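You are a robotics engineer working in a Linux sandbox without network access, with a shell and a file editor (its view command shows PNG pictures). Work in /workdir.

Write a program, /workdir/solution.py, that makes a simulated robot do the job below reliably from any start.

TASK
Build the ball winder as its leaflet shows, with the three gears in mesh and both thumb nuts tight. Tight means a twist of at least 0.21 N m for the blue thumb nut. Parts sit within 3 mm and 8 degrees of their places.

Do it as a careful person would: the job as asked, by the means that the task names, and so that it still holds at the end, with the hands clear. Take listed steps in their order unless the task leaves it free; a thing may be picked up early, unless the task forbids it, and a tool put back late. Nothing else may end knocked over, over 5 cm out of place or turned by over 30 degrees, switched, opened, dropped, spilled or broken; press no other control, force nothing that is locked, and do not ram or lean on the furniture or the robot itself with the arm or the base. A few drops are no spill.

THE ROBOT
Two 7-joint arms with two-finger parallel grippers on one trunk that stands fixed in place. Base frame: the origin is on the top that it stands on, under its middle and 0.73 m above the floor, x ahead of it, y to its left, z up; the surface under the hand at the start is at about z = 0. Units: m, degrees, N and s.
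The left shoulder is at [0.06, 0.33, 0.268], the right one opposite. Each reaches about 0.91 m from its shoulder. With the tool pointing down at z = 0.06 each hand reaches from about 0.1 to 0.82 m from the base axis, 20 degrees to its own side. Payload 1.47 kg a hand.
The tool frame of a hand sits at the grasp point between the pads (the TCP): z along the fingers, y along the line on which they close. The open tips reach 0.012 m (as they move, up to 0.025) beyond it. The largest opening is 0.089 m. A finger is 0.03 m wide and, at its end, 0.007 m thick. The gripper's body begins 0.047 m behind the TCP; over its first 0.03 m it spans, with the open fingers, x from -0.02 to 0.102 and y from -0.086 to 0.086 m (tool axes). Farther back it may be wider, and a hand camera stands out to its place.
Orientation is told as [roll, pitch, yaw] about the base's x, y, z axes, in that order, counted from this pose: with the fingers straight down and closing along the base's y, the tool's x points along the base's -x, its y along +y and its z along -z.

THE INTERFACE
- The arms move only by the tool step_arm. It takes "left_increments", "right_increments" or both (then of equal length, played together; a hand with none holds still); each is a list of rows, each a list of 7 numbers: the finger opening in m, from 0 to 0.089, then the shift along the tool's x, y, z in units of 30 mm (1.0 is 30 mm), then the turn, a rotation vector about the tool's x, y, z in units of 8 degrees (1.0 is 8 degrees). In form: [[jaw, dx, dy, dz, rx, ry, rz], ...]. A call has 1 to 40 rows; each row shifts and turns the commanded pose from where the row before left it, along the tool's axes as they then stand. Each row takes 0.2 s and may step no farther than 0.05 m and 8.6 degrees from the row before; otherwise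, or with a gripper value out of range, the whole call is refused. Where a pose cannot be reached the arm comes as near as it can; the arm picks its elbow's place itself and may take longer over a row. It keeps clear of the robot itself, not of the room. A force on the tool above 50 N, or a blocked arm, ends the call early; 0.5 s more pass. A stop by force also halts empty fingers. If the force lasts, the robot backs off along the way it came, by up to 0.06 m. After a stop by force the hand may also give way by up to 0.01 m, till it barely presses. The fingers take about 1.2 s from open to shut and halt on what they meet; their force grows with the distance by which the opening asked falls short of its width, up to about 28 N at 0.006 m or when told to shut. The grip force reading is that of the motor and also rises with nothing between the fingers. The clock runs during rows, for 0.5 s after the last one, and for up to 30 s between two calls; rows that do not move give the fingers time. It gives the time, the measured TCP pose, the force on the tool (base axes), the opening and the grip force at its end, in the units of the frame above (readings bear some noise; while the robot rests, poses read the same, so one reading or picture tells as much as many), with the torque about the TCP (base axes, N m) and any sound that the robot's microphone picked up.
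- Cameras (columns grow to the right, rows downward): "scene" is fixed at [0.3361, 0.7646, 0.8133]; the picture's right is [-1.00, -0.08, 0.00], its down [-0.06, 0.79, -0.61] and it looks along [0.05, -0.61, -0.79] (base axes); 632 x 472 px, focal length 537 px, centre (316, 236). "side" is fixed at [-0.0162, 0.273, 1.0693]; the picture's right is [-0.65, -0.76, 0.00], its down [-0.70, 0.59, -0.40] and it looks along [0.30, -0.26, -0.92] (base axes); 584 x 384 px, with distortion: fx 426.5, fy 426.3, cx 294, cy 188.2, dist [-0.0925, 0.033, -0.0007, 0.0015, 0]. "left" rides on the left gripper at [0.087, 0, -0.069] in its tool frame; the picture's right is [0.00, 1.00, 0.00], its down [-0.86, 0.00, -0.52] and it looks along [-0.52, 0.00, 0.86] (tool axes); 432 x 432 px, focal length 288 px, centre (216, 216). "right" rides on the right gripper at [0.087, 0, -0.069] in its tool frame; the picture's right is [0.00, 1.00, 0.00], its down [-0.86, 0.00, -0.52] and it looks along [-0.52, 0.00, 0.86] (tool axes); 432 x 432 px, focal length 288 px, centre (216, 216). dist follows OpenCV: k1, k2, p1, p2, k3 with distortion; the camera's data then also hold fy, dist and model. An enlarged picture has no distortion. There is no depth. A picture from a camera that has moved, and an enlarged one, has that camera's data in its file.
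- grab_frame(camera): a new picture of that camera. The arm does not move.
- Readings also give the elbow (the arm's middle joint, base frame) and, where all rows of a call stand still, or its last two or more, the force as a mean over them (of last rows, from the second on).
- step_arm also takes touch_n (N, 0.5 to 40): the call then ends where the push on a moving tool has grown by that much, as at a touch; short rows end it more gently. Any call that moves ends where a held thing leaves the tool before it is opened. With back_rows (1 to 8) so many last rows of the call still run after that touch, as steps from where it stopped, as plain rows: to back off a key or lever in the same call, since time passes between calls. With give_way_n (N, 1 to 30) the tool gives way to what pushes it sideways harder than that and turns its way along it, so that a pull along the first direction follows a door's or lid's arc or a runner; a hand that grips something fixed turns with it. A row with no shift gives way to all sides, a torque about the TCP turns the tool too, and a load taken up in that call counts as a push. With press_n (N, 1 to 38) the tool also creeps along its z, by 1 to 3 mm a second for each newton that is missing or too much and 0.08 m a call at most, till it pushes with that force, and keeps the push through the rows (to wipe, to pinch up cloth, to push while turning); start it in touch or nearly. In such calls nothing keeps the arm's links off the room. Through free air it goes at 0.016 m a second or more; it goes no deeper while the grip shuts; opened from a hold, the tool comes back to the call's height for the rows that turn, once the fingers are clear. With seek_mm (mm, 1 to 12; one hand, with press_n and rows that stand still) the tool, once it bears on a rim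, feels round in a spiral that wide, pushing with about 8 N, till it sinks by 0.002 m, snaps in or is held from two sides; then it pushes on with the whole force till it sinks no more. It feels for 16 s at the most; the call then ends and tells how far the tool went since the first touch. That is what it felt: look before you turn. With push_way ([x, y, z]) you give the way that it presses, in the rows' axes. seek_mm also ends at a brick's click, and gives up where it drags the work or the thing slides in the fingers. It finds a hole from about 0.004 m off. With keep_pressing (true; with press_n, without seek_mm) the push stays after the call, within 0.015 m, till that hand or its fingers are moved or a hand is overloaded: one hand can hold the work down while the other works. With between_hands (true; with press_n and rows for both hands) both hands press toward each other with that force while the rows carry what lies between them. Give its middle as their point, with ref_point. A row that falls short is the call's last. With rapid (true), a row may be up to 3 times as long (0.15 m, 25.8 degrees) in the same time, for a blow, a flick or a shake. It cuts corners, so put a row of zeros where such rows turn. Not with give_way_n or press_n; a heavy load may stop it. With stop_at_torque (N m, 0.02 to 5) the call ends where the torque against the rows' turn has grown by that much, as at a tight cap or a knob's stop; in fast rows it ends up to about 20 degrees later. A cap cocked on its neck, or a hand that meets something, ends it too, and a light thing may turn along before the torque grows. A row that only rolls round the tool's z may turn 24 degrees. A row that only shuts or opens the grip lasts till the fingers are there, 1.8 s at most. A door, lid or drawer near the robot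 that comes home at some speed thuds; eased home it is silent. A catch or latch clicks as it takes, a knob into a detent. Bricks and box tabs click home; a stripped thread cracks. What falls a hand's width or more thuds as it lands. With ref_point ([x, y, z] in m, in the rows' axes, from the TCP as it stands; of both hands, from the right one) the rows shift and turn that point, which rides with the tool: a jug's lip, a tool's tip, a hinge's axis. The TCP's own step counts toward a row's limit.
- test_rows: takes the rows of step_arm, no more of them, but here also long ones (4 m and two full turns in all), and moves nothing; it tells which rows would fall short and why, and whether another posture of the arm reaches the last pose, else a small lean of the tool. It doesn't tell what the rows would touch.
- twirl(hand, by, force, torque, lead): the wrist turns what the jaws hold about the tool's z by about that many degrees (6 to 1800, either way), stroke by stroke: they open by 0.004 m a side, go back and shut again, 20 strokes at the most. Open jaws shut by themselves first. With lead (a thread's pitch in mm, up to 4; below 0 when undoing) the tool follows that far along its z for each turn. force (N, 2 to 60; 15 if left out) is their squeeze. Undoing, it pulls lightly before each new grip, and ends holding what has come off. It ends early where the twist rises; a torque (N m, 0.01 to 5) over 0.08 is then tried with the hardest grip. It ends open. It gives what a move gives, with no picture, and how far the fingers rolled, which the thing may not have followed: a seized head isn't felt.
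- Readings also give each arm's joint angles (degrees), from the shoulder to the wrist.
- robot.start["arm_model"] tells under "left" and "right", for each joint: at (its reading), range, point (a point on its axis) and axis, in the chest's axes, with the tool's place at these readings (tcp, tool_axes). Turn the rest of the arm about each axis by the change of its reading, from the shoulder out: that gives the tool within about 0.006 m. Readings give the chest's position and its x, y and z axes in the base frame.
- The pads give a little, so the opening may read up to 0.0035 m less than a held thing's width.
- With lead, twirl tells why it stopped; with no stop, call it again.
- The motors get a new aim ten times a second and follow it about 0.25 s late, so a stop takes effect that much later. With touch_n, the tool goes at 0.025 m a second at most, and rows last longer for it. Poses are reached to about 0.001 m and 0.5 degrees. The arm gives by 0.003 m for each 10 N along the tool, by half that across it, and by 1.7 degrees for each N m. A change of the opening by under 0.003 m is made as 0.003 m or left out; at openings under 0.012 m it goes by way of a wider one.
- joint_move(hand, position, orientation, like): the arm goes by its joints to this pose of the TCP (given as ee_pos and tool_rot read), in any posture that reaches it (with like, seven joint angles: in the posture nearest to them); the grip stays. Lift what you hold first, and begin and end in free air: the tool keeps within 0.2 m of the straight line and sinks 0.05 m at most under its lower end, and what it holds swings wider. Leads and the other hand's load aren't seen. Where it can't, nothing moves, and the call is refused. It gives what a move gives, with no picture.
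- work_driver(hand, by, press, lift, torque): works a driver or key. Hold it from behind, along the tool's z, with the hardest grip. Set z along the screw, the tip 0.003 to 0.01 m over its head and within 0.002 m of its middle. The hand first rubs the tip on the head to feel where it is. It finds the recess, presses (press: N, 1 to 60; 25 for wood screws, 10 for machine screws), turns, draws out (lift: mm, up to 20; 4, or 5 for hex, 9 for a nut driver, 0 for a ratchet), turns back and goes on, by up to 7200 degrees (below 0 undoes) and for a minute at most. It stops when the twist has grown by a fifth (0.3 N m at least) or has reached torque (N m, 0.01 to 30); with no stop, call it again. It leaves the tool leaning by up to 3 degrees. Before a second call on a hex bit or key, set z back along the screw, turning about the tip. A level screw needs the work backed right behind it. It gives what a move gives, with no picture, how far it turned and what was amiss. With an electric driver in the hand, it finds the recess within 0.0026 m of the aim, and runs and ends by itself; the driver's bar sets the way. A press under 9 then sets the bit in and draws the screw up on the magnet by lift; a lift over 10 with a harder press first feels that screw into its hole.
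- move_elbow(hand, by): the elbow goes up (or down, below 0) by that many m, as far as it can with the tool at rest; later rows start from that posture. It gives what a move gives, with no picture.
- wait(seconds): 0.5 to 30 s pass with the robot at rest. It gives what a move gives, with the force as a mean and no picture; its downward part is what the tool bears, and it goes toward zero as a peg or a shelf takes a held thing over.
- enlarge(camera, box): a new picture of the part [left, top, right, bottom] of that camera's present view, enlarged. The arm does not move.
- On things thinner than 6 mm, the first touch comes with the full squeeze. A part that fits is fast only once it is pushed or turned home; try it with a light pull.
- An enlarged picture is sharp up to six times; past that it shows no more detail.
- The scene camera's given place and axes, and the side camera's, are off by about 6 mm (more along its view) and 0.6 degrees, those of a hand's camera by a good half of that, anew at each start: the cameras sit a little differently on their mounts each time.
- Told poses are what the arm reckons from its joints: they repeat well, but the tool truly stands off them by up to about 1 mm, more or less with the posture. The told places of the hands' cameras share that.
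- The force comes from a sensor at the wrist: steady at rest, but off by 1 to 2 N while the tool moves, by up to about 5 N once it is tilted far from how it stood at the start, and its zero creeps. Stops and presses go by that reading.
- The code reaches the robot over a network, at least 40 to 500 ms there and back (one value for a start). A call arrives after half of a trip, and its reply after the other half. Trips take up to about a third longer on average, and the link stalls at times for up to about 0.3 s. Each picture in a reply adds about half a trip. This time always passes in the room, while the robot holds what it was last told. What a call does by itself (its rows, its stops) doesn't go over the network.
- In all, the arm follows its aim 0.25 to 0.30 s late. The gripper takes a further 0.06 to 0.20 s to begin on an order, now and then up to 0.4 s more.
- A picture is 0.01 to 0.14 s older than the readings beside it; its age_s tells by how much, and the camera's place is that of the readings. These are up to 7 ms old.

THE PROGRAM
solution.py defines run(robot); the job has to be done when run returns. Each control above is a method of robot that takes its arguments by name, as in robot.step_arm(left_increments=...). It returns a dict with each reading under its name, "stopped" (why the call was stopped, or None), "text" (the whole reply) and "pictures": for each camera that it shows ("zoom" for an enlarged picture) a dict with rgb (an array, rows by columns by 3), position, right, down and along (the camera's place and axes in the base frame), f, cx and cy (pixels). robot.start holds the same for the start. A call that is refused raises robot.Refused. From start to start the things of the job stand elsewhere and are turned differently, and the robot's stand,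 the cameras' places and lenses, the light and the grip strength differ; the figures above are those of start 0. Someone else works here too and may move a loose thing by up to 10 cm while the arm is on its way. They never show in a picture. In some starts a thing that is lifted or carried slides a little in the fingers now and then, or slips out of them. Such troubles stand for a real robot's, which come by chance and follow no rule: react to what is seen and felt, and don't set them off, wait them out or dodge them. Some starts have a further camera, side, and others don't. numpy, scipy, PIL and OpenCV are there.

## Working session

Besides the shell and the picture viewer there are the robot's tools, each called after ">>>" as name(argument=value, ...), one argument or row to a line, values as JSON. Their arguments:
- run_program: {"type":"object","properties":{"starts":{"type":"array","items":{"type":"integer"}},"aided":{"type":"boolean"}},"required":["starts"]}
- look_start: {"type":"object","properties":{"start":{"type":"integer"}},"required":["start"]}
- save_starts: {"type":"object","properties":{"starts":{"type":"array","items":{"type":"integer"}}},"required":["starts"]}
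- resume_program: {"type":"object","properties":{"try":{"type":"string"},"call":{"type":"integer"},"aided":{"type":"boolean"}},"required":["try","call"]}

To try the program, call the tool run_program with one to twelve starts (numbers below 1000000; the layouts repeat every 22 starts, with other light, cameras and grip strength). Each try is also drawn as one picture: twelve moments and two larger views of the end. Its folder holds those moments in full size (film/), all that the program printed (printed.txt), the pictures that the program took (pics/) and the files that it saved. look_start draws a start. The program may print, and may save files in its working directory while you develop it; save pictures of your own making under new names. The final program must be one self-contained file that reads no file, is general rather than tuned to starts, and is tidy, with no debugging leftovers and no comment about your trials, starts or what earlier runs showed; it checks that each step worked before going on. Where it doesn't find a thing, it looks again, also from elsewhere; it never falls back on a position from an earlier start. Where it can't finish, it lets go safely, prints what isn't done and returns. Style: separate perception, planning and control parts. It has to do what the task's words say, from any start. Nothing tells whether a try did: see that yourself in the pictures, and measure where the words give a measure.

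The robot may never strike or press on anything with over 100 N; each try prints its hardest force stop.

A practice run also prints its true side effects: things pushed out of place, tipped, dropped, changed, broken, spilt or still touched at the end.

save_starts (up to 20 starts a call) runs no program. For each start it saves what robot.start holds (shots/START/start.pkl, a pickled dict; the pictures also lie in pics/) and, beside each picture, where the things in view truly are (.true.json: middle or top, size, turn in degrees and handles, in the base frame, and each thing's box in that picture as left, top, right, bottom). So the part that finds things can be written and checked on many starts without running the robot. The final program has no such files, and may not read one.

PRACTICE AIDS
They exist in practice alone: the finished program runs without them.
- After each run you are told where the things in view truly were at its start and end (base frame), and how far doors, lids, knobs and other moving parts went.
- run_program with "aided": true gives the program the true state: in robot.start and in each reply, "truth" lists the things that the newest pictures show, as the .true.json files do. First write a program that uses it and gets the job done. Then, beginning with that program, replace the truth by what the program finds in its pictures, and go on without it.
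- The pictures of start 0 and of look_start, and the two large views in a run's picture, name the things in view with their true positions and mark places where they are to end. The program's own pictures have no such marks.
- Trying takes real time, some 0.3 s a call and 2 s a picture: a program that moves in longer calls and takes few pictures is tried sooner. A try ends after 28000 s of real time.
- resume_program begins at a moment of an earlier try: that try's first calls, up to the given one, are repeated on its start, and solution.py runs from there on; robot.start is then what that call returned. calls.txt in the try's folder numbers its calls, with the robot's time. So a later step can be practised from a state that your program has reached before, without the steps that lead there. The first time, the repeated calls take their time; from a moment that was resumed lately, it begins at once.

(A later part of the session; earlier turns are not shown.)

```bash
cd /workdir/dev/src; cat 20_view.py 24_fit.py
```

```text
# =============================================================================
# PERCEPTION
# =============================================================================

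CAMERA_IN_TOOL = make_pose([0.087, 0, -0.069],
                           np.array([[0, 1, 0], unit([-0.8556, 0, -0.5177]),
                                     unit([-0.5177, 0, 0.8556])]).T)
TINTS = np.array([[1, -1, 0], [0, -0.8, 0.8], [0.053, 0.053, 0.053]], np.float32)
EDGE_COLOURS = np.array([[0.2, 0.35, 0.15], [0.9, -0.9, 0], [0.4, 0.4, -0.8]], np.float32)


def tints(rgb):
    """Colours as two ratios, which hardly depend on the light, and a weakly weighted brightness."""
    return np.log(np.asarray(rgb, np.float32) + 8) @ TINTS.T


@functools.cache
def colour_odds(material):
    """How likely the material is to show each colour of a 64 x 64 x 64 table."""
    scatter, *shades = MATERIALS[material]
    shades = tints(shades)
    colours = tints(np.indices((64, 64, 64)).reshape(3, -1).T * 4 + 1.5)
    misses = []
    for start, run in zip(shades, np.diff(shades, axis=0)):
        share = np.clip((colours - start) @ run / (run @ run), 0, 1)
        misses.append(((colours - start - share[:, None] * run) ** 2).sum(1))
    volume = scatter ** 2 * (distance(shades[0], shades[-1]) + 2.7 * scatter)
    return (1 + np.min(misses, axis=0) / (2 * scatter) ** 2) ** -3 / volume


@functools.cache
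def likeness_table(material):
    """From 0 to 1: how much each colour speaks for the material, before each of the BACKDROPS."""
    own = colour_odds(material) + 0.09 * colour_odds("steel") * (material in GLOSSY)
    others = np.max([colour_odds(m) for m in MATERIALS if m != material and m not in BACKDROPS[-1]], axis=0)
    rivals = [0.12 * others + sum(colour_odds(m) for m in grounds if m != material) for grounds in BACKDROPS]
    return np.array([own / (own + rival) for rival in rivals], np.float32)


@dataclass
class Optics:
    """How one camera differs from its data sheet, and the base's pose once that is known."""
    mount_error: np.ndarray = field(default_factory=lambda: np.eye(4))
    gains: np.ndarray = field(default_factory=lambda: np.ones(3))
    base: np.ndarray = None

    def balance_on_mat(self, views):
        """Set the colour gains so that the mat shows its usual tint."""
        pixels = np.vstack([view.rgb[(view.backdrop == 0) & ~view.hidden][::7] for view in views])
        cast = np.median(tints(pixels), 0) - tints(MATERIALS["mat"][2])
        self.gains = np.exp(np.linalg.solve(TINTS, -cast * [1, 1, 0]))


class View:
    """A picture together with the pose of the camera that took it.

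    The screens are (shape, pose) pairs of things that stand in the camera's way.
    """

    def __init__(self, picture, optics, screens=()):
        self.picture, self.optics = picture, optics
        self.rgb = picture["rgb"]
        self.f = picture["f"]
        self.centre = np.array([picture["cx"], picture["cy"]]) - 0.5
        self.size = np.array(self.rgb.shape[1::-1])
        axes = np.array([picture["right"], picture["down"], picture["along"]], float).T
        self.told = make_pose(picture["position"], Rotation.from_matrix(axes).as_matrix())
        self.pose = self.told @ optics.mount_error
        self.screens = [screen for screen in screens if self.may_show(*screen)]
        self._smoothed, self._likeness = {}, {}

    def renewed(self):
        """The same picture under the camera's latest calibration."""
        return View(self.picture, self.optics, self.screens)

    def may_show(self, shape, pose):
        sight = apply(pose, shape.middle) - self.eye
        half_field = angle_between(*self.rays([(0, 0), self.size])) / 2
        size = np.degrees(np.arcsin(min(1, shape.reach / np.linalg.norm(sight))))
        return size == 90 or angle_between(sight, self.rays(self.size / 2)) < half_field + size + 2

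    @property
    def eye(self):
        return self.pose[:3, 3]

    @property
    def tool(self):
        return self.told @ inverse(CAMERA_IN_TOOL)

    def project(self, points):
        local = (np.asarray(points) - self.eye) @ self.pose[:3, :3]
        return self.centre + self.f * local[..., :2] / np.maximum(local[..., 2:], 1e-3)

    def rays(self, pixels):
        flat = (np.asarray(pixels, float) - self.centre) / self.f
        return unit(np.concatenate([flat, np.ones_like(flat[..., :1])], -1) @ self.pose[:3, :3].T)

    def on_level(self, pixels, z):
        rays = self.rays(pixels)
        return self.eye + rays * (z - self.eye[2]) / np.minimum(rays[..., 2:], -1e-3)

    def inside(self, pixels, border=2):
        return ((pixels >= border) & (pixels <= self.size - 1 - border)).all(-1)

    def scale(self, point):
        """Pixels per metre at a point."""
        return self.f / max((point - self.eye) @ self.pose[:3, 2], 1e-3)

    def smoothed(self, sigma):
        """The picture as brightness and two colour differences, blurred."""
        if sigma not in self._smoothed:
            opponent = self.rgb.astype(np.float32) @ EDGE_COLOURS.T
            self._smoothed[sigma] = cv2.GaussianBlur(opponent, (0, 0), sigma)
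        return self._smoothed[sigma]

    def likeness(self, material):
        if material not in self._likeness:
            self._likeness[material] = likeness_table(material)[self.backdrop, self.colour_numbers]
        return self._likeness[material]

    def balanced(self):
        soft = cv2.GaussianBlur(self.rgb, (0, 0), 0.8)
        return np.clip(np.where(soft > 250, soft, (soft + 8.0) * self.optics.gains - 8), 0, 255)

    def colour_numbers(self):
        return self.balanced.astype(np.int32) // 4 @ np.array([4096, 64, 1], np.int32)

    def backdrop(self):
        """For each pixel, which of the BACKDROPS it shows where no part stands."""
        labels = np.full(self.rgb.shape[:2], len(BACKDROPS) - 1, np.uint8)
        if self.optics.base is not None:
            pixels = np.indices(labels.shape)[::-1].transpose(1, 2, 0)
            off_mat = beyond(MAT_AREA, self.optics.base, self.on_level(pixels, MAT_LEVEL))
            labels[off_mat < -2 * MM], labels[off_mat > 6 * MM] = 0, 1
            labels[self.mask([(BASE_SHAPE, self.optics.base)], MM)] = len(BACKDROPS) - 1
        return labels

    def mask(self, things, grow=0.0, above=-1.0):
        """The silhouette, grown by some metres, of what reaches above a level of some (shape, pose) pairs."""
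        mask = np.zeros(self.rgb.shape[:2], np.uint8)
        for shape, pose in things:
            if not self.may_show(shape, pose):
                continue
            rim = int(round(2 * grow * min(self.scale(apply(pose, shape.middle)), 25 * self.f)))
            for solid in shape.solids:
                corners = apply(pose, solid)
                if corners[:, 2].max() > above and ((corners - self.eye) @ self.pose[:3, 2]).min() > 3 * MM:
                    paint_hull(mask, self.project(corners), rim)
        return mask > 0

    def free(self, screens, ground, grow=0.0):
        """The pixels in which nothing known can hide a thing that lies at a ground level."""
        return ~(self.hidden | self.mask(screens, grow, ground + 5 * MM))

    def hidden(self):
        return self.mask(self.screens, 2.5 * MM)


def paint_hull(mask, pixels, rim=0):
    hull = cv2.convexHull((np.clip(pixels, -5e4, 5e4) * 8).round().astype(np.int32))
    cv2.fillConvexPoly(mask, hull, 1, shift=3)
    if rim > 1:
        cv2.polylines(mask, [hull], True, 1, rim, shift=3)


def sample(image, pixels):
    pixels = pixels.astype(np.float32)
    return cv2.remap(image, pixels[..., 0], pixels[..., 1], cv2.INTER_LINEAR,
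                     borderMode=cv2.BORDER_REPLICATE)


@dataclass
class Edges:
    """The edges of a shape that one view should show."""
    index: np.ndarray      # which of the shape's edge samples
    points: np.ndarray
    pixels: np.ndarray
    normals: np.ndarray    # across the edge in the picture; outward on the outline
    outline: np.ndarray
    weights: np.ndarray    # length in pixels that each sample stands for


def screens_before(view, shape, pose, screens, margin=0.0):
    """Those of the view's own screens, and of the given ones, that may hide some of a shape."""
    middle = apply(pose, shape.middle)
    return [(other, place) for other, place in (*view.screens, *screens)
            if other.may_hide(*apply(inverse(place), [view.eye, middle]), shape.reach + margin)]


def expected_edges(view, shape, pose, screens):
    index, outline = shape.visible_edges(apply(inverse(pose), view.eye))
    points = apply(pose, shape.points[index])
    pixels = view.project(points)
    keep = view.inside(pixels, 3)
    for other, place in screens:
        local = inverse(place)
        keep[keep] = ~other.crossings(apply(local, view.eye), apply(local, points[keep]), 0.25 * MM)[0]
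    index, outline, points, pixels = index[keep], outline[keep], points[keep], pixels[keep]
    steps = (shape.tangents[index] * shape.lengths[index, None]) @ pose[:3, :3].T
    along = view.project(points + steps) - pixels
    normals = unit(along[:, ::-1] * [1, -1])
    outward = (shape.left[index] + shape.right[index]) @ pose[:3, :3].T
    flip = ((view.project(points + 0.1 * MM * outward) - pixels) * normals).sum(1) < 0
    normals[flip] *= -1
    return Edges(index, points, pixels, normals, outline, np.linalg.norm(along, axis=1))


def edge_profiles(view, edges, reach):
    """Look across each expected edge, up to reach pixels away.

    Returns the offsets and pixels looked at, the contrast at each, and how strong an edge peaks there.
    """
    step = 1.0 if reach > 5 else 0.5
    offsets = np.arange(-reach - 2 * step, reach + 2.1 * step, step)
    line = edges.pixels[:, None] + offsets[:, None] * edges.normals[:, None]
    side = (edges.normals[:, ::-1] * [1, -1])[:, None]
    image = view.smoothed(1.5 if reach > 5 else 0.9)
    before, after = sample(image, line - 1.2 * side), sample(image, line + 1.2 * side)
    colours = (before + after) / 2
    gain = np.sqrt(60 / (colours[:, 1:-1, 0] + 25))
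    across = np.linalg.norm(colours[:, 2:] - colours[:, :-2], axis=2) / (2 * step) * gain
    lengthways = np.linalg.norm(after - before, axis=2)[:, 1:-1] / 2.4 * gain
    peaks = (across[:, 1:-1] >= across[:, :-2]) & (across[:, 1:-1] > across[:, 2:])
    return offsets[2:-2], line[:, 2:-2], across, np.maximum(across - 1.5 * lengthways, 0)[:, 1:-1] * peaks


def edge_quality(strength):
    return strength ** 2 / (strength ** 2 + 4.0)


def find_edges(view, edges, reach, colour=None):
    """Look across each expected edge for the real one, up to reach pixels away.

    With a colour, only the outline counts: where that material ends or, for the mat, begins.
    Returns the offsets in pixels and a confidence from 0 to 1.
    """
    offsets, line, across, strength = edge_profiles(view, edges, reach)
    step, quality = offsets[1] - offsets[0], edge_quality(strength)
    merit = quality * (1 + strength) ** 0.3 * np.exp(-0.5 * (offsets / (0.6 * reach)) ** 2)
    if colour:
        inside = (sample(view.likeness(colour), line) - 0.5) * (-1 if colour == "mat" else 1)
        gain = np.cumsum(inside, axis=1) * step
        quality *= edges.outline[:, None] * np.exp((gain - gain.max(1, keepdims=True)) / 2.5)
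        merit = quality * (1 + strength) ** 0.3
    best = merit.argmax(1)
    rows = np.arange(len(best))
    low, peak, high = (across[rows, best + k] for k in range(3))
    fraction = np.clip(0.5 * (low - high) / np.minimum(low - 2 * peak + high, -1e-6), -0.5, 0.5)
    return offsets[best] + fraction * step, quality[rows, best]


def edge_gradients(view, edges):
    """How each edge sample moves across its edge, in pixels, as its point moves."""
    local = (edges.points - view.eye) @ view.pose[:3, :3]
    slope = -(edges.normals * local[:, :2]).sum(1) / local[:, 2]
    return (np.column_stack([edges.normals, slope]) * view.f / local[:, 2:]) @ view.pose[:3, :3].T


def edge_weights(edges, offsets, confidence, reach):
    agreement = 1 / (1 + (offsets / (0.35 * reach)) ** 2)
    return confidence * agreement * np.minimum(edges.weights, 12) / 12 * np.where(edges.outline, 1, 0.6)


def twisted(twist):
    """The pose that a shift, twist[:3], and a rotation vector, twist[3:], lead to."""
    return make_pose(twist[:3], rotation(twist[3:]))


WOBBLE = 0.5 * MM           # how far the tool stands off its told pose, posture by posture
MOUNT_SPREAD = np.array([3 * MM, 3 * MM, 6 * MM, 0.006, 0.006, 0.006])


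def spread(sideways, upward, tilt, spin):
    """How far a pose may be off, along and about its own axes, in mm and degrees."""
    return np.concatenate([np.array([sideways, sideways, upward]) * MM, np.radians([tilt, tilt, spin])])


class Fit:
    """Brings a shape's edges onto the edges in some views, by least squares.

    The doubt holds along and about the axes of a frame, by default at the
    shape's middle.  Riders are further (shape, pose) pairs that move with it.
    Besides the pose the fit finds each view's wobble and, when calibrating, a
    correction to the mount of the camera that took the views.
    """

    def __init__(self, shape, pose, views, doubt, screens=(), frame=None, riders=(),
                 wobble=WOBBLE, calibrating=False):
        self.pieces, self.views = [(shape, pose), *riders], views
        self.frame = pose @ make_pose(shape.middle) if frame is None else frame
        self.screens = [[screens_before(view, *piece, [*screens, *self.pieces[:i], *self.pieces[i + 1:]], doubt[0])
                         for i, piece in enumerate(self.pieces)] for view in views]
        mount = MOUNT_SPREAD if calibrating else np.zeros(6)
        self.prior = np.maximum(np.concatenate([doubt, mount, np.full(3 * len(views), wobble)]), 1e-7) ** -2.0
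        self.values = np.zeros(len(self.prior))
        self.support = self.seen = 0.0

    @property
    def motion(self):
        return self.frame @ twisted(self.values[:6]) @ inverse(self.frame)

    @property
    def pose(self):
        return self.motion @ self.pieces[0][1]

    @property
    def mount_change(self):
        return twisted(self.values[6:12])

    def motion_in(self, number):
        """How the shape seems to have moved, as seen in one of the views."""
        camera = self.views[number].pose
        wobbled = shifted(self.motion, self.values[12 + 3 * number:15 + 3 * number])
        return camera @ inverse(self.mount_change) @ inverse(camera) @ wobbled

    def _edges(self, body=None):
        """For each view and piece: the edges expected, the pixels per metre there, and their rows."""
        for number, (view, screens) in enumerate(zip(self.views, self.screens)):
            for (shape, pose), before in zip(self.pieces, screens):
                edges = expected_edges(view, body or shape, self.motion_in(number) @ pose, before)
                if len(edges.points) >= 5:
                    yield view, edges, view.scale(edges.points.mean(0)), self._rows(number, edges)

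    def search(self, limits):
        """Try a grid of motions within these limits, and take the one that meets the most edges."""
        lever = np.repeat([1, self.pieces[0][0].reach], 3)
        counts = np.ceil(limits * lever / (0.3 * MM))
        while np.prod(2 * counts + 1) > 5000:
            counts = np.ceil(counts * 0.9 - 0.5).clip(counts > 0)
        grid = np.array(list(itertools.product(*(np.arange(-n, n + 1) * limit / max(n, 1)
                                                 for n, limit in zip(counts, limits)))), np.float32)
        tolerance = 0.6 * (limits * lever / np.maximum(counts, 1)).max()
        votes = np.zeros(len(grid))
        for view, edges, scale, rows in self._edges():
            moves = rows[:, :6].astype(np.float32) @ grid.T
            offsets, _, _, strength = edge_profiles(view, edges, float(np.abs(moves).max()) + 2)
            step = offsets[1] - offsets[0]
            blur = np.hypot(tolerance * scale, 0.7) / step
            met = cv2.GaussianBlur(edge_quality(strength), (int(2.5 * blur) * 2 + 1, 1), blur) * blur
            index = ((moves - offsets[0]) / step + 0.5).astype(np.int32)
            share = edges.weights / scale * np.where(edges.outline, 1, 0.6)
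            votes += share @ np.take_along_axis(np.minimum(met, 0.4), index, axis=1)
        votes *= 1 - 0.04 * ((grid / np.maximum(limits, 1e-9)) ** 2).sum(1)
        self.values[:6] += grid[votes.argmax()] * (votes.max() > 0)
        return self

    def refine(self, *reaches_mm, colour=None, body=None):
        """One step for each reach, the distance within which edges are looked for.

        With a colour, only the outline counts; with a body, only that piece of the shape.
        """
        for reach in reaches_mm:
            normal, pull = np.diag(self.prior), -self.prior * self.values
            matched = self.seen = 0.0
            for view, edges, scale, rows in self._edges(body):
                pixels = max(2.0, reach * MM * scale)
                offsets, confidence = find_edges(view, edges, pixels, colour)
                weights = edge_weights(edges, offsets, confidence, pixels)
                normal += rows.T @ (rows * weights[:, None])
                pull += rows.T @ (weights * offsets)
                share = edges.weights / scale * np.where(edges.outline, 1, 0.3)
                matched += share @ (confidence * np.exp(-0.5 * (offsets / (0.6 + 0.15 * MM * scale)) ** 2))
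                self.seen += share.sum()
            self.values = self.values + np.linalg.solve(normal, pull)
            self.support = matched / max(self.seen, 1e-9)
            self.errors = np.sqrt(np.diag(np.linalg.inv(normal)))  #DBG
        return self

    def _rows(self, number, edges):
        """How each edge sample moves in a view as each of the values changes."""
        view = self.views[number]
        slopes, own, camera = edge_gradients(view, edges), self.frame[:3, :3], view.pose[:3, :3]
        pivot = self.frame[:3, 3] + own @ self.values[:3]
        rows = np.zeros((len(slopes), len(self.values)))
        rows[:, :12] = np.hstack([slopes @ own, np.cross(edges.points - pivot, slopes) @ own,
                                  -slopes @ camera, -np.cross(edges.points - view.eye, slopes) @ camera])
        rows[:, 12 + 3 * number:15 + 3 * number] = slopes
        return rows
```

```bash
cd /workdir/dev/src; cat 30_find.py 32_bench.py 50_arm.py 52_clear.py
```

```text
GOOD_SCORE, FAIR_SCORE = 0.45, 0.3


@dataclass
class Sighting:
    """A pose that explains some pictures, and how well it does, from 0 to 1."""
    pose: np.ndarray
    score: float
    support: float = 0.0        # the share of its edges that the pictures show


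def resting_turns(kind, tilt):
    """Orientations in which the part may lie with its axis tilted this much."""
    headings = (0,) if tilt in (0, 180) else range(0, 360, 18 if tilt > 30 else 45)
    if kind.teeth:
        spins = np.linspace(0, 360 / kind.teeth, 6 if tilt == 0 else 3 if tilt < 30 else 1, endpoint=False)
    else:
        spins = np.arange(0, max(kind.period, 1), 15 if tilt < 30 else 90)
    return [turn(EZ, h) @ turn(EY, tilt) @ turn(EZ, spin - h * (tilt < 30))
            for h in headings for spin in spins]


class SilhouetteSearch:
    """Slides a part's silhouette over the patches of its colour round a place in several views."""
    CELL = 1.2 * MM

    def __init__(self, kind, place, radius, views, screens, ground):
        self.shape, self.body, self.place, self.ground = kind.shape, kind.body, place, ground
        self.half = int(1.4 * kind.body.reach / self.CELL)
        self.slack = int((1.3 * radius + 0.02 + 0.6 * kind.body.reach) / self.CELL)
        steps = np.arange(-radius, radius + MM, 1.5 * MM)
        self.grid = np.array(list(itertools.product(place[0] + steps, place[1] + steps,
                                                    np.array(kind.perches) * MM)))
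        self.patches = [self._patch(view, kind.colour, screens) for view in views]

    def _patch(self, view, colour, screens):
        zoom = 1 / (view.scale(self.place) * self.CELL)
        evidence = (view.likeness(colour) - 0.5) * view.free(screens, self.ground(self.place))
        evidence = cv2.GaussianBlur(evidence, (0, 0), 0.4 / zoom)
        side = 2 * (self.half + self.slack) + 1
        corner = side // 2 - zoom * view.project(self.place)
        return view, zoom, cv2.warpAffine(evidence, np.column_stack([zoom * np.eye(2), corner]), (side, side))

    def best_pose(self, matrix):
        """The best resting pose with this orientation, and its evidence."""
        corners = (self.body.corners - self.body.middle) @ matrix.T
        feet = (self.shape.corners - self.body.middle) @ matrix.T
        feet = feet[feet[:, 2] < feet[:, 2].min() + BOARD_LEVEL]
        feet = feet[::len(feet) // 60 + 1]
        heights = (self.ground(self.grid[:, None] + feet) - feet[:, 2]).max(1)
        middles = self.grid + heights[:, None] * EZ
        reference = np.append(self.place[:2], np.median(heights))
        total = np.zeros(len(middles))
        for view, zoom, patch in self.patches:
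            pixels = (view.project(reference + corners) - view.project(reference)) * zoom + self.half
            stamp = np.zeros((2 * self.half + 1,) * 2, np.uint8)
            for solid in np.split(pixels, np.cumsum([len(s) for s in self.body.solids[:-1]])):
                paint_hull(stamp, solid)
            sums = cv2.matchTemplate(patch, stamp.astype(np.float32), cv2.TM_CCORR)
            at = (view.project(middles) - view.project(self.place)) * zoom + self.slack
            at = np.clip(at.round().astype(int), 0, 2 * self.slack)
            total += sums[at[:, 1], at[:, 0]]
        best = total.argmax()
        return make_pose(middles[best] - matrix @ self.body.middle, matrix), total[best]


def edge_support(shape, pose, views, screens):
    return Fit(shape, pose, views, spread(1, 1, 1, 1), screens).refine(0.5).support


def colour_share(kind, pose, views, screens):
    """How much of the part's silhouette has its colour, and how much of a band around it."""
    inside, around, ground = [], [], apply(pose, kind.shape.corners)[:, 2].min()
    for view in views:
        free, likeness = view.free(screens, ground), view.likeness(kind.colour)
        body = view.mask([(kind.body, pose)])
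        near, far = (view.mask([(kind.shape, pose)], grow) for grow in (1.5 * MM, 5 * MM))
        inside.append(likeness[body & free])
        around.append(likeness[far & ~near & free])
    return tuple(float(np.concatenate(shares + [[0]]).mean()) for shares in (inside, around))


def settle(kind, pose, views, screens, doubt, reach=3.0):
    """Fit a part to the views from a guess that is good to about reach mm, and rate the result."""
    doubt = doubt if kind.period else np.append(doubt[:5], 1e-6)
    coarse, fine = ([r for r in reaches if r <= reach] for reaches in ((5, 4, 3, 2.5, 2), (1, 1, 0.7, 0.5)))
    fit = Fit(kind.shape, pose, views, doubt, screens)
    fit.refine(*coarse, colour=kind.colour, body=kind.body)
    fit.search(np.minimum(2 * doubt, spread(1.5, 1.5, 0, 0))).refine(*fine)
    lying = abs(pose[2, 2]) < 0.5
    for slide in (0, 5, -5, 10, -10)[:5 if lying else 1] if coarse else ():
        if fit.support < 0.55:
            guess = pose @ make_pose(slide * MM * EZ)
            plain = Fit(kind.shape, guess, views, doubt, screens).refine(*coarse, *fine)
            fit = max(fit, plain, key=lambda f: f.support)
    inside, around = colour_share(kind, fit.pose, views, screens)
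    return Sighting(fit.pose, float(np.sqrt(fit.support) * max(inside - around, 0)), fit.support)


def turned_to_marker(kind, pose, views, screens):
    pitch = 360 / kind.teeth
    poses = [spun(pose, pitch * k) for k in range(round(kind.period / pitch))]
    return max(poses, key=lambda p: edge_support(kind.marker, p, views, screens))


def views_of(place, views, most=4):
    """The views that show a place best, none of them hidden there."""
    def off_centre(view):
        return distance(view.project(place), view.size / 2)

    def shows(view):
        pixel = view.project(place)
        return view.inside(pixel, 4) and not view.hidden[int(pixel[1]), int(pixel[0])]

    return sorted(filter(shows, views), key=off_centre)[:most]


def locate(kind, place, radius, views, screens, ground, tilts=None, sure=0.62):
    """The best explanation of the views by a part that rests round a place, with one of some tilts."""
    search = SilhouetteSearch(kind, place, radius, views, screens, ground)
    guesses = []
    for tilt in tilts or kind.rests:
        ranked = sorted((search.best_pose(m) for m in resting_turns(kind, tilt)), key=lambda g: -g[1])
        lead = ranked[0][0]
        axis = 0 if kind.period == 360 and not kind.teeth else 2
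        rivals = [g for g in ranked if angle_between(g[0][:3, axis], lead[:3, axis]) > 70]
        guesses.append((tilt, ranked[:1] + rivals[:1]))
    most = max(family[0][1] for _, family in guesses)
    best = Sighting(guesses[0][1][0][0], 0.0)
    for tilt, family in guesses:
        doubt = spread(4, 0.5, 0.7, 10) if tilt in (0, 180) else spread(4, 4, 8, 10)
        for pose, evidence in family:
            if evidence > max(0.6 * most - 10, 0):
                found = settle(kind, pose, views, screens, doubt)
                found.score *= 0.75 if found.pose[2, 2] < -0.5 else 1
                best = max(best, found, key=lambda sighting: sighting.score)
        if best.score > sure:
            break
    if kind.marker and best.score > 0:
        best.pose = turned_to_marker(kind, best.pose, views, screens)
        best = settle(kind, best.pose, views, screens, spread(1, 1, 2, 2), 0.7)
    return best


class GroundMap:
    """What the views say about each spot of the bench; ground gives the level under any points."""

    def __init__(self, frame, xs, ys, cell, ground):
        self.cell = cell
        x, y = np.meshgrid(np.arange(*xs, cell), np.arange(*ys, cell), indexing="ij")
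        self.points = apply(frame, np.stack([x, y, np.zeros_like(x)], -1))
        self.points[..., 2] = np.maximum(ground(self.points), MAT_LEVEL)

    def likeness(self, material, height, views, screens=()):
        """The mean likeness at a height over the ground, less where few views see a spot, and their number."""
        total, count = np.zeros((2, *self.points.shape[:2]), np.float32)
        for view in views:
            pixels = view.project(self.points + height * EZ)
            inside, likeness = view.inside(pixels), sample(view.likeness(material), pixels)
            for level in np.unique(self.points[inside, 2]):
                free = view.free(screens, level, 2 * MM).astype(np.float32)
                seen = sample(free, pixels) * (inside & (self.points[..., 2] == level))
                total += seen * likeness
                count += seen
        return total / (count + 0.5), count

    def likely_places(self, kind, views, screens):
        """Places where the colour and size of a patch suit the part, the likeliest first."""
        height = min(kind.body.middle[2], 25 * MM)
        likeness = self.likeness(kind.colour, height, views, screens)[0]
        size = max(kind.body.high[0], 8 * MM) / self.cell
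        peaks = cv2.GaussianBlur(likeness, (0, 0), 0.55 * size) - cv2.GaussianBlur(likeness, (0, 0), 1.8 * size)
        while peaks.max() > 0.08:
            index = np.unravel_index(peaks.argmax(), peaks.shape)
            yield self.points[index] + height * EZ
            cv2.circle(peaks, (int(index[1]), int(index[0])), int(size + 6 * MM / self.cell), 0, -1)


def find_base(view):
    """The pose of the board-sized gap in the mat, or None."""
    bench = GroundMap(np.eye(4), (0.0, 0.8), (-0.6, 0.6), 4 * MM, lambda points: BOARD_LEVEL)
    mat, seen = bench.likeness("mat", 0, [view])
    evidence = (0.5 - 1.5 * mat) * seen
    spots = np.moveaxis(np.indices((101, 101)) - 50, 0, -1) * bench.cell
    guesses = []
    for yaw in range(-90, 90, 4):
        outside = beyond(BOARD_AREA, make_pose(matrix=turn(EZ, yaw)), np.dstack([spots, 0 * spots[..., 0]]))
        stamp = (outside < 0) - 2.0 * ((outside > 10 * MM) & (outside < 35 * MM))
        sums = cv2.filter2D(evidence, -1, stamp / np.abs(stamp).sum(), borderType=cv2.BORDER_CONSTANT)
        index = np.unravel_index(sums.argmax(), sums.shape)
        guesses.append((sums[index], yaw, bench.points[index]))
    _, yaw, middle = max(guesses, key=lambda guess: guess[0])
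    fit = Fit(BASE_SHAPE, make_pose(middle, turn(EZ, yaw)), [view], spread(10, 8, 0.1, 5))
    if fit.refine(12, 10, 8, 6, 4, colour="mat").refine(3, 2, 1).support < 0.4:
        return None

    def hole_brightness(pose):
        holes = np.array([(*hole, 0) for hole in (*POST_HOLES, GUIDE_HOLE)]) * MM
        return sample(view.smoothed(1.5), view.project(apply(pose, holes))[None])[..., 0].sum()

    pose = min(fit.pose, spun(fit.pose, 180), key=hole_brightness)
    return make_pose([*pose[:2, 3], BOARD_LEVEL], turn(EZ, heading(pose[:3, 0])))


def calibrate(optics, views):
    """Fit the base and the camera's mount together.  Returns whether that worked."""
    random = np.random.default_rng(0)
    for attempt in range(8):
        fit = Fit(BASE_SHAPE, optics.base, views, spread(20, 3, 0.1, 5), calibrating=True)
        fit.values[6:9] = random.normal(0, 2 * MM, 3) * (attempt > 0)
        fit.refine(20, 16, 12, 10, 8, 6, 4, 3, colour="mat").refine(2, 2, 1.5, 1, 1, 0.7, 0.5, 0.5)
        if fit.support > 0.65:
            optics.mount_error, optics.base = optics.mount_error @ fit.mount_change, fit.pose
            optics.balance_on_mat([view.renewed() for view in views])
            return True
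    return False


@dataclass(eq=False)
class Part:
    kind: Kind
    pose: np.ndarray
    state: str = "loose"        # or "held", "fitted"
    views: list = field(default_factory=list)   # close-ups of it as it lies now

    @property
    def middle(self):
        return apply(self.pose, self.kind.shape.middle)

    @property
    def tilt(self):
        return angle_between(self.pose[:3, 2], EZ)

    @property
    def outline(self):
        return apply(self.pose, self.kind.shape.corners)

    @property
    def blocks(self):
        return [block.at(self.pose, 2 * MM * (self.state == "loose")) for block in self.kind.blocks]

    @property
    def piece(self):
        return self.kind.shape, self.pose


class Bench:
    """What is known of the base and of the parts around it."""

    def __init__(self):
        self.base = None
        self.parts = []
        self.perches = []       # what parts stood on before they were taken
        self.traces = {}        # for each kind that has gone astray, where it was last

    def of_kind(self, kind, state=None):
        return [part for part in self.parts if part.kind is kind and state in (None, part.state)]

    def in_state(self, state):
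        return [part for part in self.parts if part.state == state]

    def others(self, without):
        return [part for part in self.parts if part not in without and part.state != "held"]

    def screens(self, *without):
        return ([(BASE_SHAPE, self.base), (LEAFLET_SHAPE, self.base)]
                + [part.piece for part in self.others(without)])

    def blocks(self, *without):
        if self.base is None:
            return [slab((-1000, 1000), (520 * side, 1500 * side), (0, 2000)) for side in (1, -1)]
        return ([block.at(self.base) for block in GROUND_BLOCKS + ROOM_BLOCKS + BASE_BLOCKS] + self.perches
                + [block for part in self.others(without) for block in part.blocks])

    def ground(self, points):
        """The level on which a thing would lie at each of some points."""
        level = ground_level(self.base, points)
        for gear in (part for part in self.in_state("fitted") if part.kind.teeth):
            over = np.linalg.norm(points[..., :2] - gear.pose[:2, 3], axis=-1) < 2 * MM * gear.kind.teeth
            level = np.where(over, BOARD_LEVEL + 16 * MM, level)
        return level

    def missing(self):
        return [kind for kind in KINDS if len(self.of_kind(kind)) < kind.count]

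    def lose(self, part, place):
        self.parts.remove(part)
        self.traces[part.kind] = place

    def candidates(self, kind, views):
        """Sightings of parts of a kind that are not yet known, the best first."""
        wanted, sightings = kind.count - len(self.of_kind(kind)), []
        places = GroundMap(self.base, *BENCH_AREA, 3 * MM, self.ground).likely_places(kind, views, self.screens())
        for place in itertools.islice(places, wanted + 5):
            screens = self.screens() + [(kind.shape, s.pose) for s in sightings if s.score > FAIR_SCORE]
            near = views_of(place, views)
            if len(near) >= 2:
                sightings.append(locate(kind, place, 8 * MM + 0.4 * kind.body.reach, near, screens, self.ground))
            if sum(s.score > GOOD_SCORE for s in sightings) == wanted:
                break
        return sorted(sightings, key=lambda s: -s.score)

    def take_stock(self, views):
        """Add the parts that the views show."""
        for kind in self.missing():
            sightings = self.candidates(kind, views)
            for sighting in sightings[:kind.count - len(self.of_kind(kind))]:
                LOG.append((kind, sighting, ' '.join('%.2f' % s.score for s in sightings if s.score > 0.1)))  #DBG
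                if sighting.score > FAIR_SCORE:
                    self.parts.append(Part(kind, sighting.pose))

    def gone_from(self, view, part):
        """Whether a view shows bare ground where a part was."""
        body = view.mask([(part.kind.body, part.pose)])
        seen = body & view.free(self.screens(part), part.outline[:, 2].min(), 2 * MM)
        if not view.inside(view.project(part.middle), 10) or seen.sum() < max(0.6 * body.sum(), 40):
            return False
        bare = np.max([view.likeness(ground)[seen] for ground in BACKDROPS[-1]], axis=0).mean()
        return bare > 0.5 and view.likeness(part.kind.colour)[seen].mean() < 0.35


# =============================================================================
# PLANNING
# =============================================================================

TOOL_DOWN = np.diag([-1.0, 1.0, -1.0])


def tool_down(yaw=0.0, pitch=0.0):
    return turn(EZ, yaw) @ turn(EY, pitch) @ TOOL_DOWN


def turns_about(axis, radians):
    """A stack of rotation matrices about the y (1) or z (2) axis."""
    i, j = (axis + 1) % 3, (axis + 2) % 3
    out = np.zeros(np.shape(radians) + (3, 3))
    out[..., axis, axis] = 1
    out[..., i, i] = out[..., j, j] = np.cos(radians)
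    out[..., j, i] = np.sin(radians)
    out[..., i, j] = -out[..., j, i]
    return out


class Arm:
    """Kinematics of one arm.  Stretched upright, its joints turn about z and y by turns."""

    def __init__(self, model, chest):
        self.limits = np.array(model["range"], float)
        undo, points, axes = np.eye(4), [], []
        for point, axis, angle in zip(np.array(model["point"]), model["axis"], model["at"]):
            points.append(apply(undo, point) + chest)
            axes.append(undo[:3, :3] @ axis)
            undo = undo @ turned(np.eye(4), turn(axis, -angle), point)
        self.signs = np.sign(np.sum(axes, axis=1))
        self.shoulder, elbow, wrist = points[1], points[3], points[5]
        self.upper, self.fore = elbow - self.shoulder, wrist - elbow
        self.hand = apply(undo, model["tcp"]) + chest - wrist
        self.upright_tool = turn(EZ, 180)

    def links(self, joints):
        """Rotations of the seven links, and the elbow, wrist and TCP, for many postures."""
        angles = np.radians(np.atleast_2d(joints) * self.signs)
        frames = [turns_about(2, angles[:, 0])]
        for i in range(1, 7):
            frames.append(frames[-1] @ turns_about(1 if i % 2 else 2, angles[:, i]))
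        elbow = self.shoulder + frames[2] @ self.upper
        wrist = elbow + frames[3] @ self.fore
        return frames, elbow, wrist, wrist + frames[5] @ self.hand

    def tools(self, joints):
        frames, _, _, tcp = self.links(joints)
        poses = np.tile(np.eye(4), (len(tcp), 1, 1))
        poses[:, :3, :3], poses[:, :3, 3] = frames[6] @ self.upright_tool, tcp
        return poses

    def postures(self, tool, step=3.0):
        """Joint angles that put the tool at a pose, sampled along the last joint's range."""
        last = np.radians(np.arange(-171, 171.1, step))
        sixth = tool[:3, :3] @ self.upright_tool @ turns_about(2, -last)
        span = tool[:3, 3] - sixth @ self.hand - self.shoulder
        upper, fore = self.upper[[2, 0]] @ [1, 1j], self.fore[[2, 0]] @ [1, 1j]
        length = np.linalg.norm(span, axis=1)
        cosine = (length ** 2 - abs(upper) ** 2 - abs(fore) ** 2) / (2 * abs(upper) * abs(fore))
        bend = np.arccos(np.clip(cosine, -1, 1)) + np.angle(upper / fore)
        chord = upper * np.exp(-1j * bend) + fore
        local = np.einsum("nji,nj->ni", sixth, span)
        sine = local[:, 1] / np.where(abs(chord.imag) < 1e-9, 1e-9, chord.imag)
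        usable = (abs(cosine) < 1) & (abs(sine) < 1)
        last, sixth, bend, chord, local, sine = (
            np.concatenate([v[usable]] * 2) for v in (last, sixth, bend, chord, local, sine))
        roll = -np.arcsin(sine)
        roll[len(roll) // 2:] = np.pi - roll[len(roll) // 2:]
        nod = np.arctan2(chord.imag * np.cos(roll), chord.real) - np.arctan2(local[:, 0], local[:, 2])
        third = sixth @ turns_about(1, -nod) @ turns_about(2, -roll) @ turns_about(1, -bend)
        lift = np.arccos(np.clip(third[:, 2, 2], -1, 1))
        first = np.arctan2(third[:, 1, 2], third[:, 0, 2])
        twist = np.arctan2(third[:, 2, 1], -third[:, 2, 0])
        rest = [bend, roll, nod, last]
        joints = np.degrees(np.vstack([np.column_stack([first, lift, twist] + rest),
                                       np.column_stack([first + np.pi, -lift, twist + np.pi] + rest)]))
        centres = self.limits.mean(1)
        joints = wrap(joints * self.signs - centres) + centres
        return joints[self.slack(joints) > 2]

    def slack(self, joints):
        """Degrees left to the nearest joint limit."""
        return np.minimum(joints - self.limits[:, 0], self.limits[:, 1] - joints).min(-1)

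    def balls(self, joints):
        """Centres of the balls in LINK_BALLS, for many postures."""
        frames, elbow, wrist, tcp = self.links(joints)
        origins = [self.shoulder] * 3 + [elbow, wrist, wrist, tcp]
        frames[6] = frames[6] @ self.upright_tool
        mirror = np.array([1, self.signs[0], 1])
        return np.stack([origins[link] + frames[link] @ (centre * mirror)
                         for link, centre in zip(BALL_LINKS, BALL_CENTRES)], 1)


# Balls that enclose the right arm's links (the left is its mirror image):
# link, centre in the link's axes and radius, in mm.
LINK_BALLS = np.array([
    (0, 0, 0, 0, 54), (1, 0, 70, 0, 54), (1, 0, 70, 55, 54), (1, 0, 70, 115, 56),
    (1, 0, 5, 120, 52), (2, 0, 0, 180, 50), (2, 25, 0, 240, 52), (2, 52, 0, 293, 52),
    (3, 0, -70, 0, 52), (3, -40, -68, 40, 52), (3, -77, -65, 85, 52), (3, -77, 0, 90, 48),
    (3, -77, 0, 145, 46), (4, 0, 0, -150, 44), (4, 0, -45, -100, 40), (4, 0, -65, -50, 38),
    (4, 0, -58, 0, 44), (5, 0, 0, 0, 48), (5, -76, 0, -20, 48), (5, -76, 0, 40, 45),
    (6, 0, 0, -175, 46), (6, 0, 18, -122, 44), (6, 0, -18, -122, 44), (6, 0, 28, -72, 38),
    (6, 0, -28, -72, 38), (6, 92, 0, -81, 23), (6, -42, 0, -100, 26), (6, 0, 30, -8, 32),
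    (6, 0, -30, -8, 32)], float)
BALL_LINKS = LINK_BALLS[:, 0].astype(int)
BALL_CENTRES, BALL_RADII = LINK_BALLS[:, 1:4] * MM, LINK_BALLS[:, 4] * MM
BALL_PAIRS = np.array([(i, j) for i, j in itertools.combinations(range(len(LINK_BALLS)), 2)
                       if BALL_LINKS[j] - BALL_LINKS[i] >= 3
                       or (BALL_LINKS[i], BALL_LINKS[j]) == (4, 6) and LINK_BALLS[j, 3] > -150]).T


def tip_reach(opening):
    """How far the fingertips reach beyond the TCP; they swing forward as they close."""
    sideways = 0.0355 - (0.0887 - opening) / 2
    return 0.012 + np.sqrt(0.055 ** 2 - sideways ** 2) - 0.042


def finger_solids(opening):
    """Pad, pad holder and linkage of both fingers, in the tool frame."""
    y, z = opening / 2 / MM, tip_reach(opening) / MM
    linkage = [(y + 3, z - 42), (y + 16, z - 42), (y + 52, z - 66), (y + 44, z - 84), (y + 8, -52)]
    finger = [box((-16, 16), (y, y + 6.5), (z - 40, z)),
              box((-10, 10), (y + 6.5, y + 13.5), (z - 48, z - 8)),
              np.array([(x, *corner) for corner in linkage for x in (-14, 14)]) * MM]
    return finger + [solid * [1, -1, 1] for solid in finger]


HAND_BODY = [
    np.vstack([box((-25, 25), (-52, 52), (-48, -47)), box((-38, 38), (-50, 50), (-153, -152))]),
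    lathe((-200, 42), (-153, 42), count=12),
    box((-12, 12), (-53, 53), (-178, -153)),
    box((-57, -30), (-18, 18), (-121, -79)),
    np.array([(x, y, z) for y in (-14, 14)
              for x, z in ((74, -75), (96, -62), (110, -85), (88, -99))]) * MM,
    np.array([(x, y, z) for y in (-6, 6)
              for x, z in ((34, -128), (34, -114), (80, -84), (86, -97))]) * MM]


def surface_points(solids, spacing):
    """Points that cover the faces of convex solids about this densely, corners included."""
    points = []
    for solid in solids:
        for a, b, c in solid[ConvexHull(solid).simplices]:
            n = int(max(distance(a, b), distance(a, c), distance(b, c)) / (0.6 * spacing)) + 1
            i, j = np.nonzero(np.add.outer(np.arange(n + 1), np.arange(n + 1)) <= n)
            points.append(a + np.outer(i / n, b - a) + np.outer(j / n, c - a))
    corners = [solid for solid in solids if len(solid) <= 16]
    return np.vstack([thinned(np.vstack(points), spacing)] + corners)


def thinned(points, spacing):
    return points[np.unique(np.round(points / spacing).astype(int), axis=0, return_index=True)[1]]


class Cloud:
    """Points on something that moves with the tool: fine for close work, coarse for travel."""
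    COARSE = 16 * MM

    def __init__(self, fine):
        self.fine, self.coarse = fine, thinned(fine, self.COARSE)


@functools.cache
def body_points():
    return surface_points(HAND_BODY, 6 * MM)


@functools.cache
def hand_cloud(opening_mm):
    return Cloud(np.vstack([surface_points(finger_solids(opening_mm * MM), 3 * MM), body_points()]))


@functools.cache
def finger_shape(opening_mm):
    palm = box((-27, 27), (-52, 52), (-60, -45))
    return Shape(finger_solids(opening_mm * MM) + [palm], spacing=20 * MM)


@functools.cache
def ball_shape(radius_mm):
    angles = np.radians([-75, -45, -15, 15, 45, 75])
    profile = zip(1.04 * radius_mm * np.sin(angles), 1.08 * radius_mm * np.cos(angles))
    return Shape([lathe(*profile, count=10)], spacing=50 * MM)


class Obstacles:
    """Boxes, cylinders and balls, for signed distances."""

    def __init__(self, blocks):
        self.blocks = list(blocks)
        to_local = np.array([inverse(b.pose) for b in self.blocks], np.float32)
        self.axes, self.offsets = to_local[:, :3, :3], to_local[:, :3, 3]
        self.halves = np.array([b.half for b in self.blocks], np.float32)
        self.round = np.array([b.round for b in self.blocks])
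        self.padding = np.array([b.padding for b in self.blocks], np.float32)

    def distances(self, points, which=slice(None)):
        """Distance from each point (rows) to each block (columns)."""
        axes, is_round = self.axes[which], self.round[which]
        local = points.astype(np.float32) @ axes.reshape(-1, 3).T + self.offsets[which].ravel()
        x, y, z = (np.abs(local[:, i::3]) for i in range(3))
        half = self.halves[which]
        x = np.where(is_round, np.sqrt(x * x + y * y), x) - half[:, 0]
        y = np.where(is_round, -1, y - half[:, 1])
        z = z - half[:, 2]
        outside = np.sqrt(np.maximum(x, 0) ** 2 + np.maximum(y, 0) ** 2 + np.maximum(z, 0) ** 2)
        return outside + np.minimum(np.maximum(np.maximum(x, y), z), 0) - self.padding[which]

    def clearance(self, cloud, poses, enough=20 * MM):
        """The least gap between the blocks and a cloud at any of the poses, up to enough."""
        poses = np.reshape(poses, (-1, 4, 4))
        centre = cloud.coarse.mean(0)
        size = np.linalg.norm(cloud.coarse - centre, axis=1).max()
        slack = enough + 1.5 * Cloud.COARSE
        near = self.distances(poses[:, :3, :3] @ centre + poses[:, :3, 3]) < size + slack
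        least = enough
        for pose, candidates in zip(poses, near):
            which = np.flatnonzero(candidates)
            if len(which):
                which = which[self.distances(apply(pose, cloud.coarse), which).min(0) < slack]
            if len(which):
                least = min(least, self.distances(apply(pose, cloud.fine), which).min())
            if least < 0:
                break
        return float(least)
```

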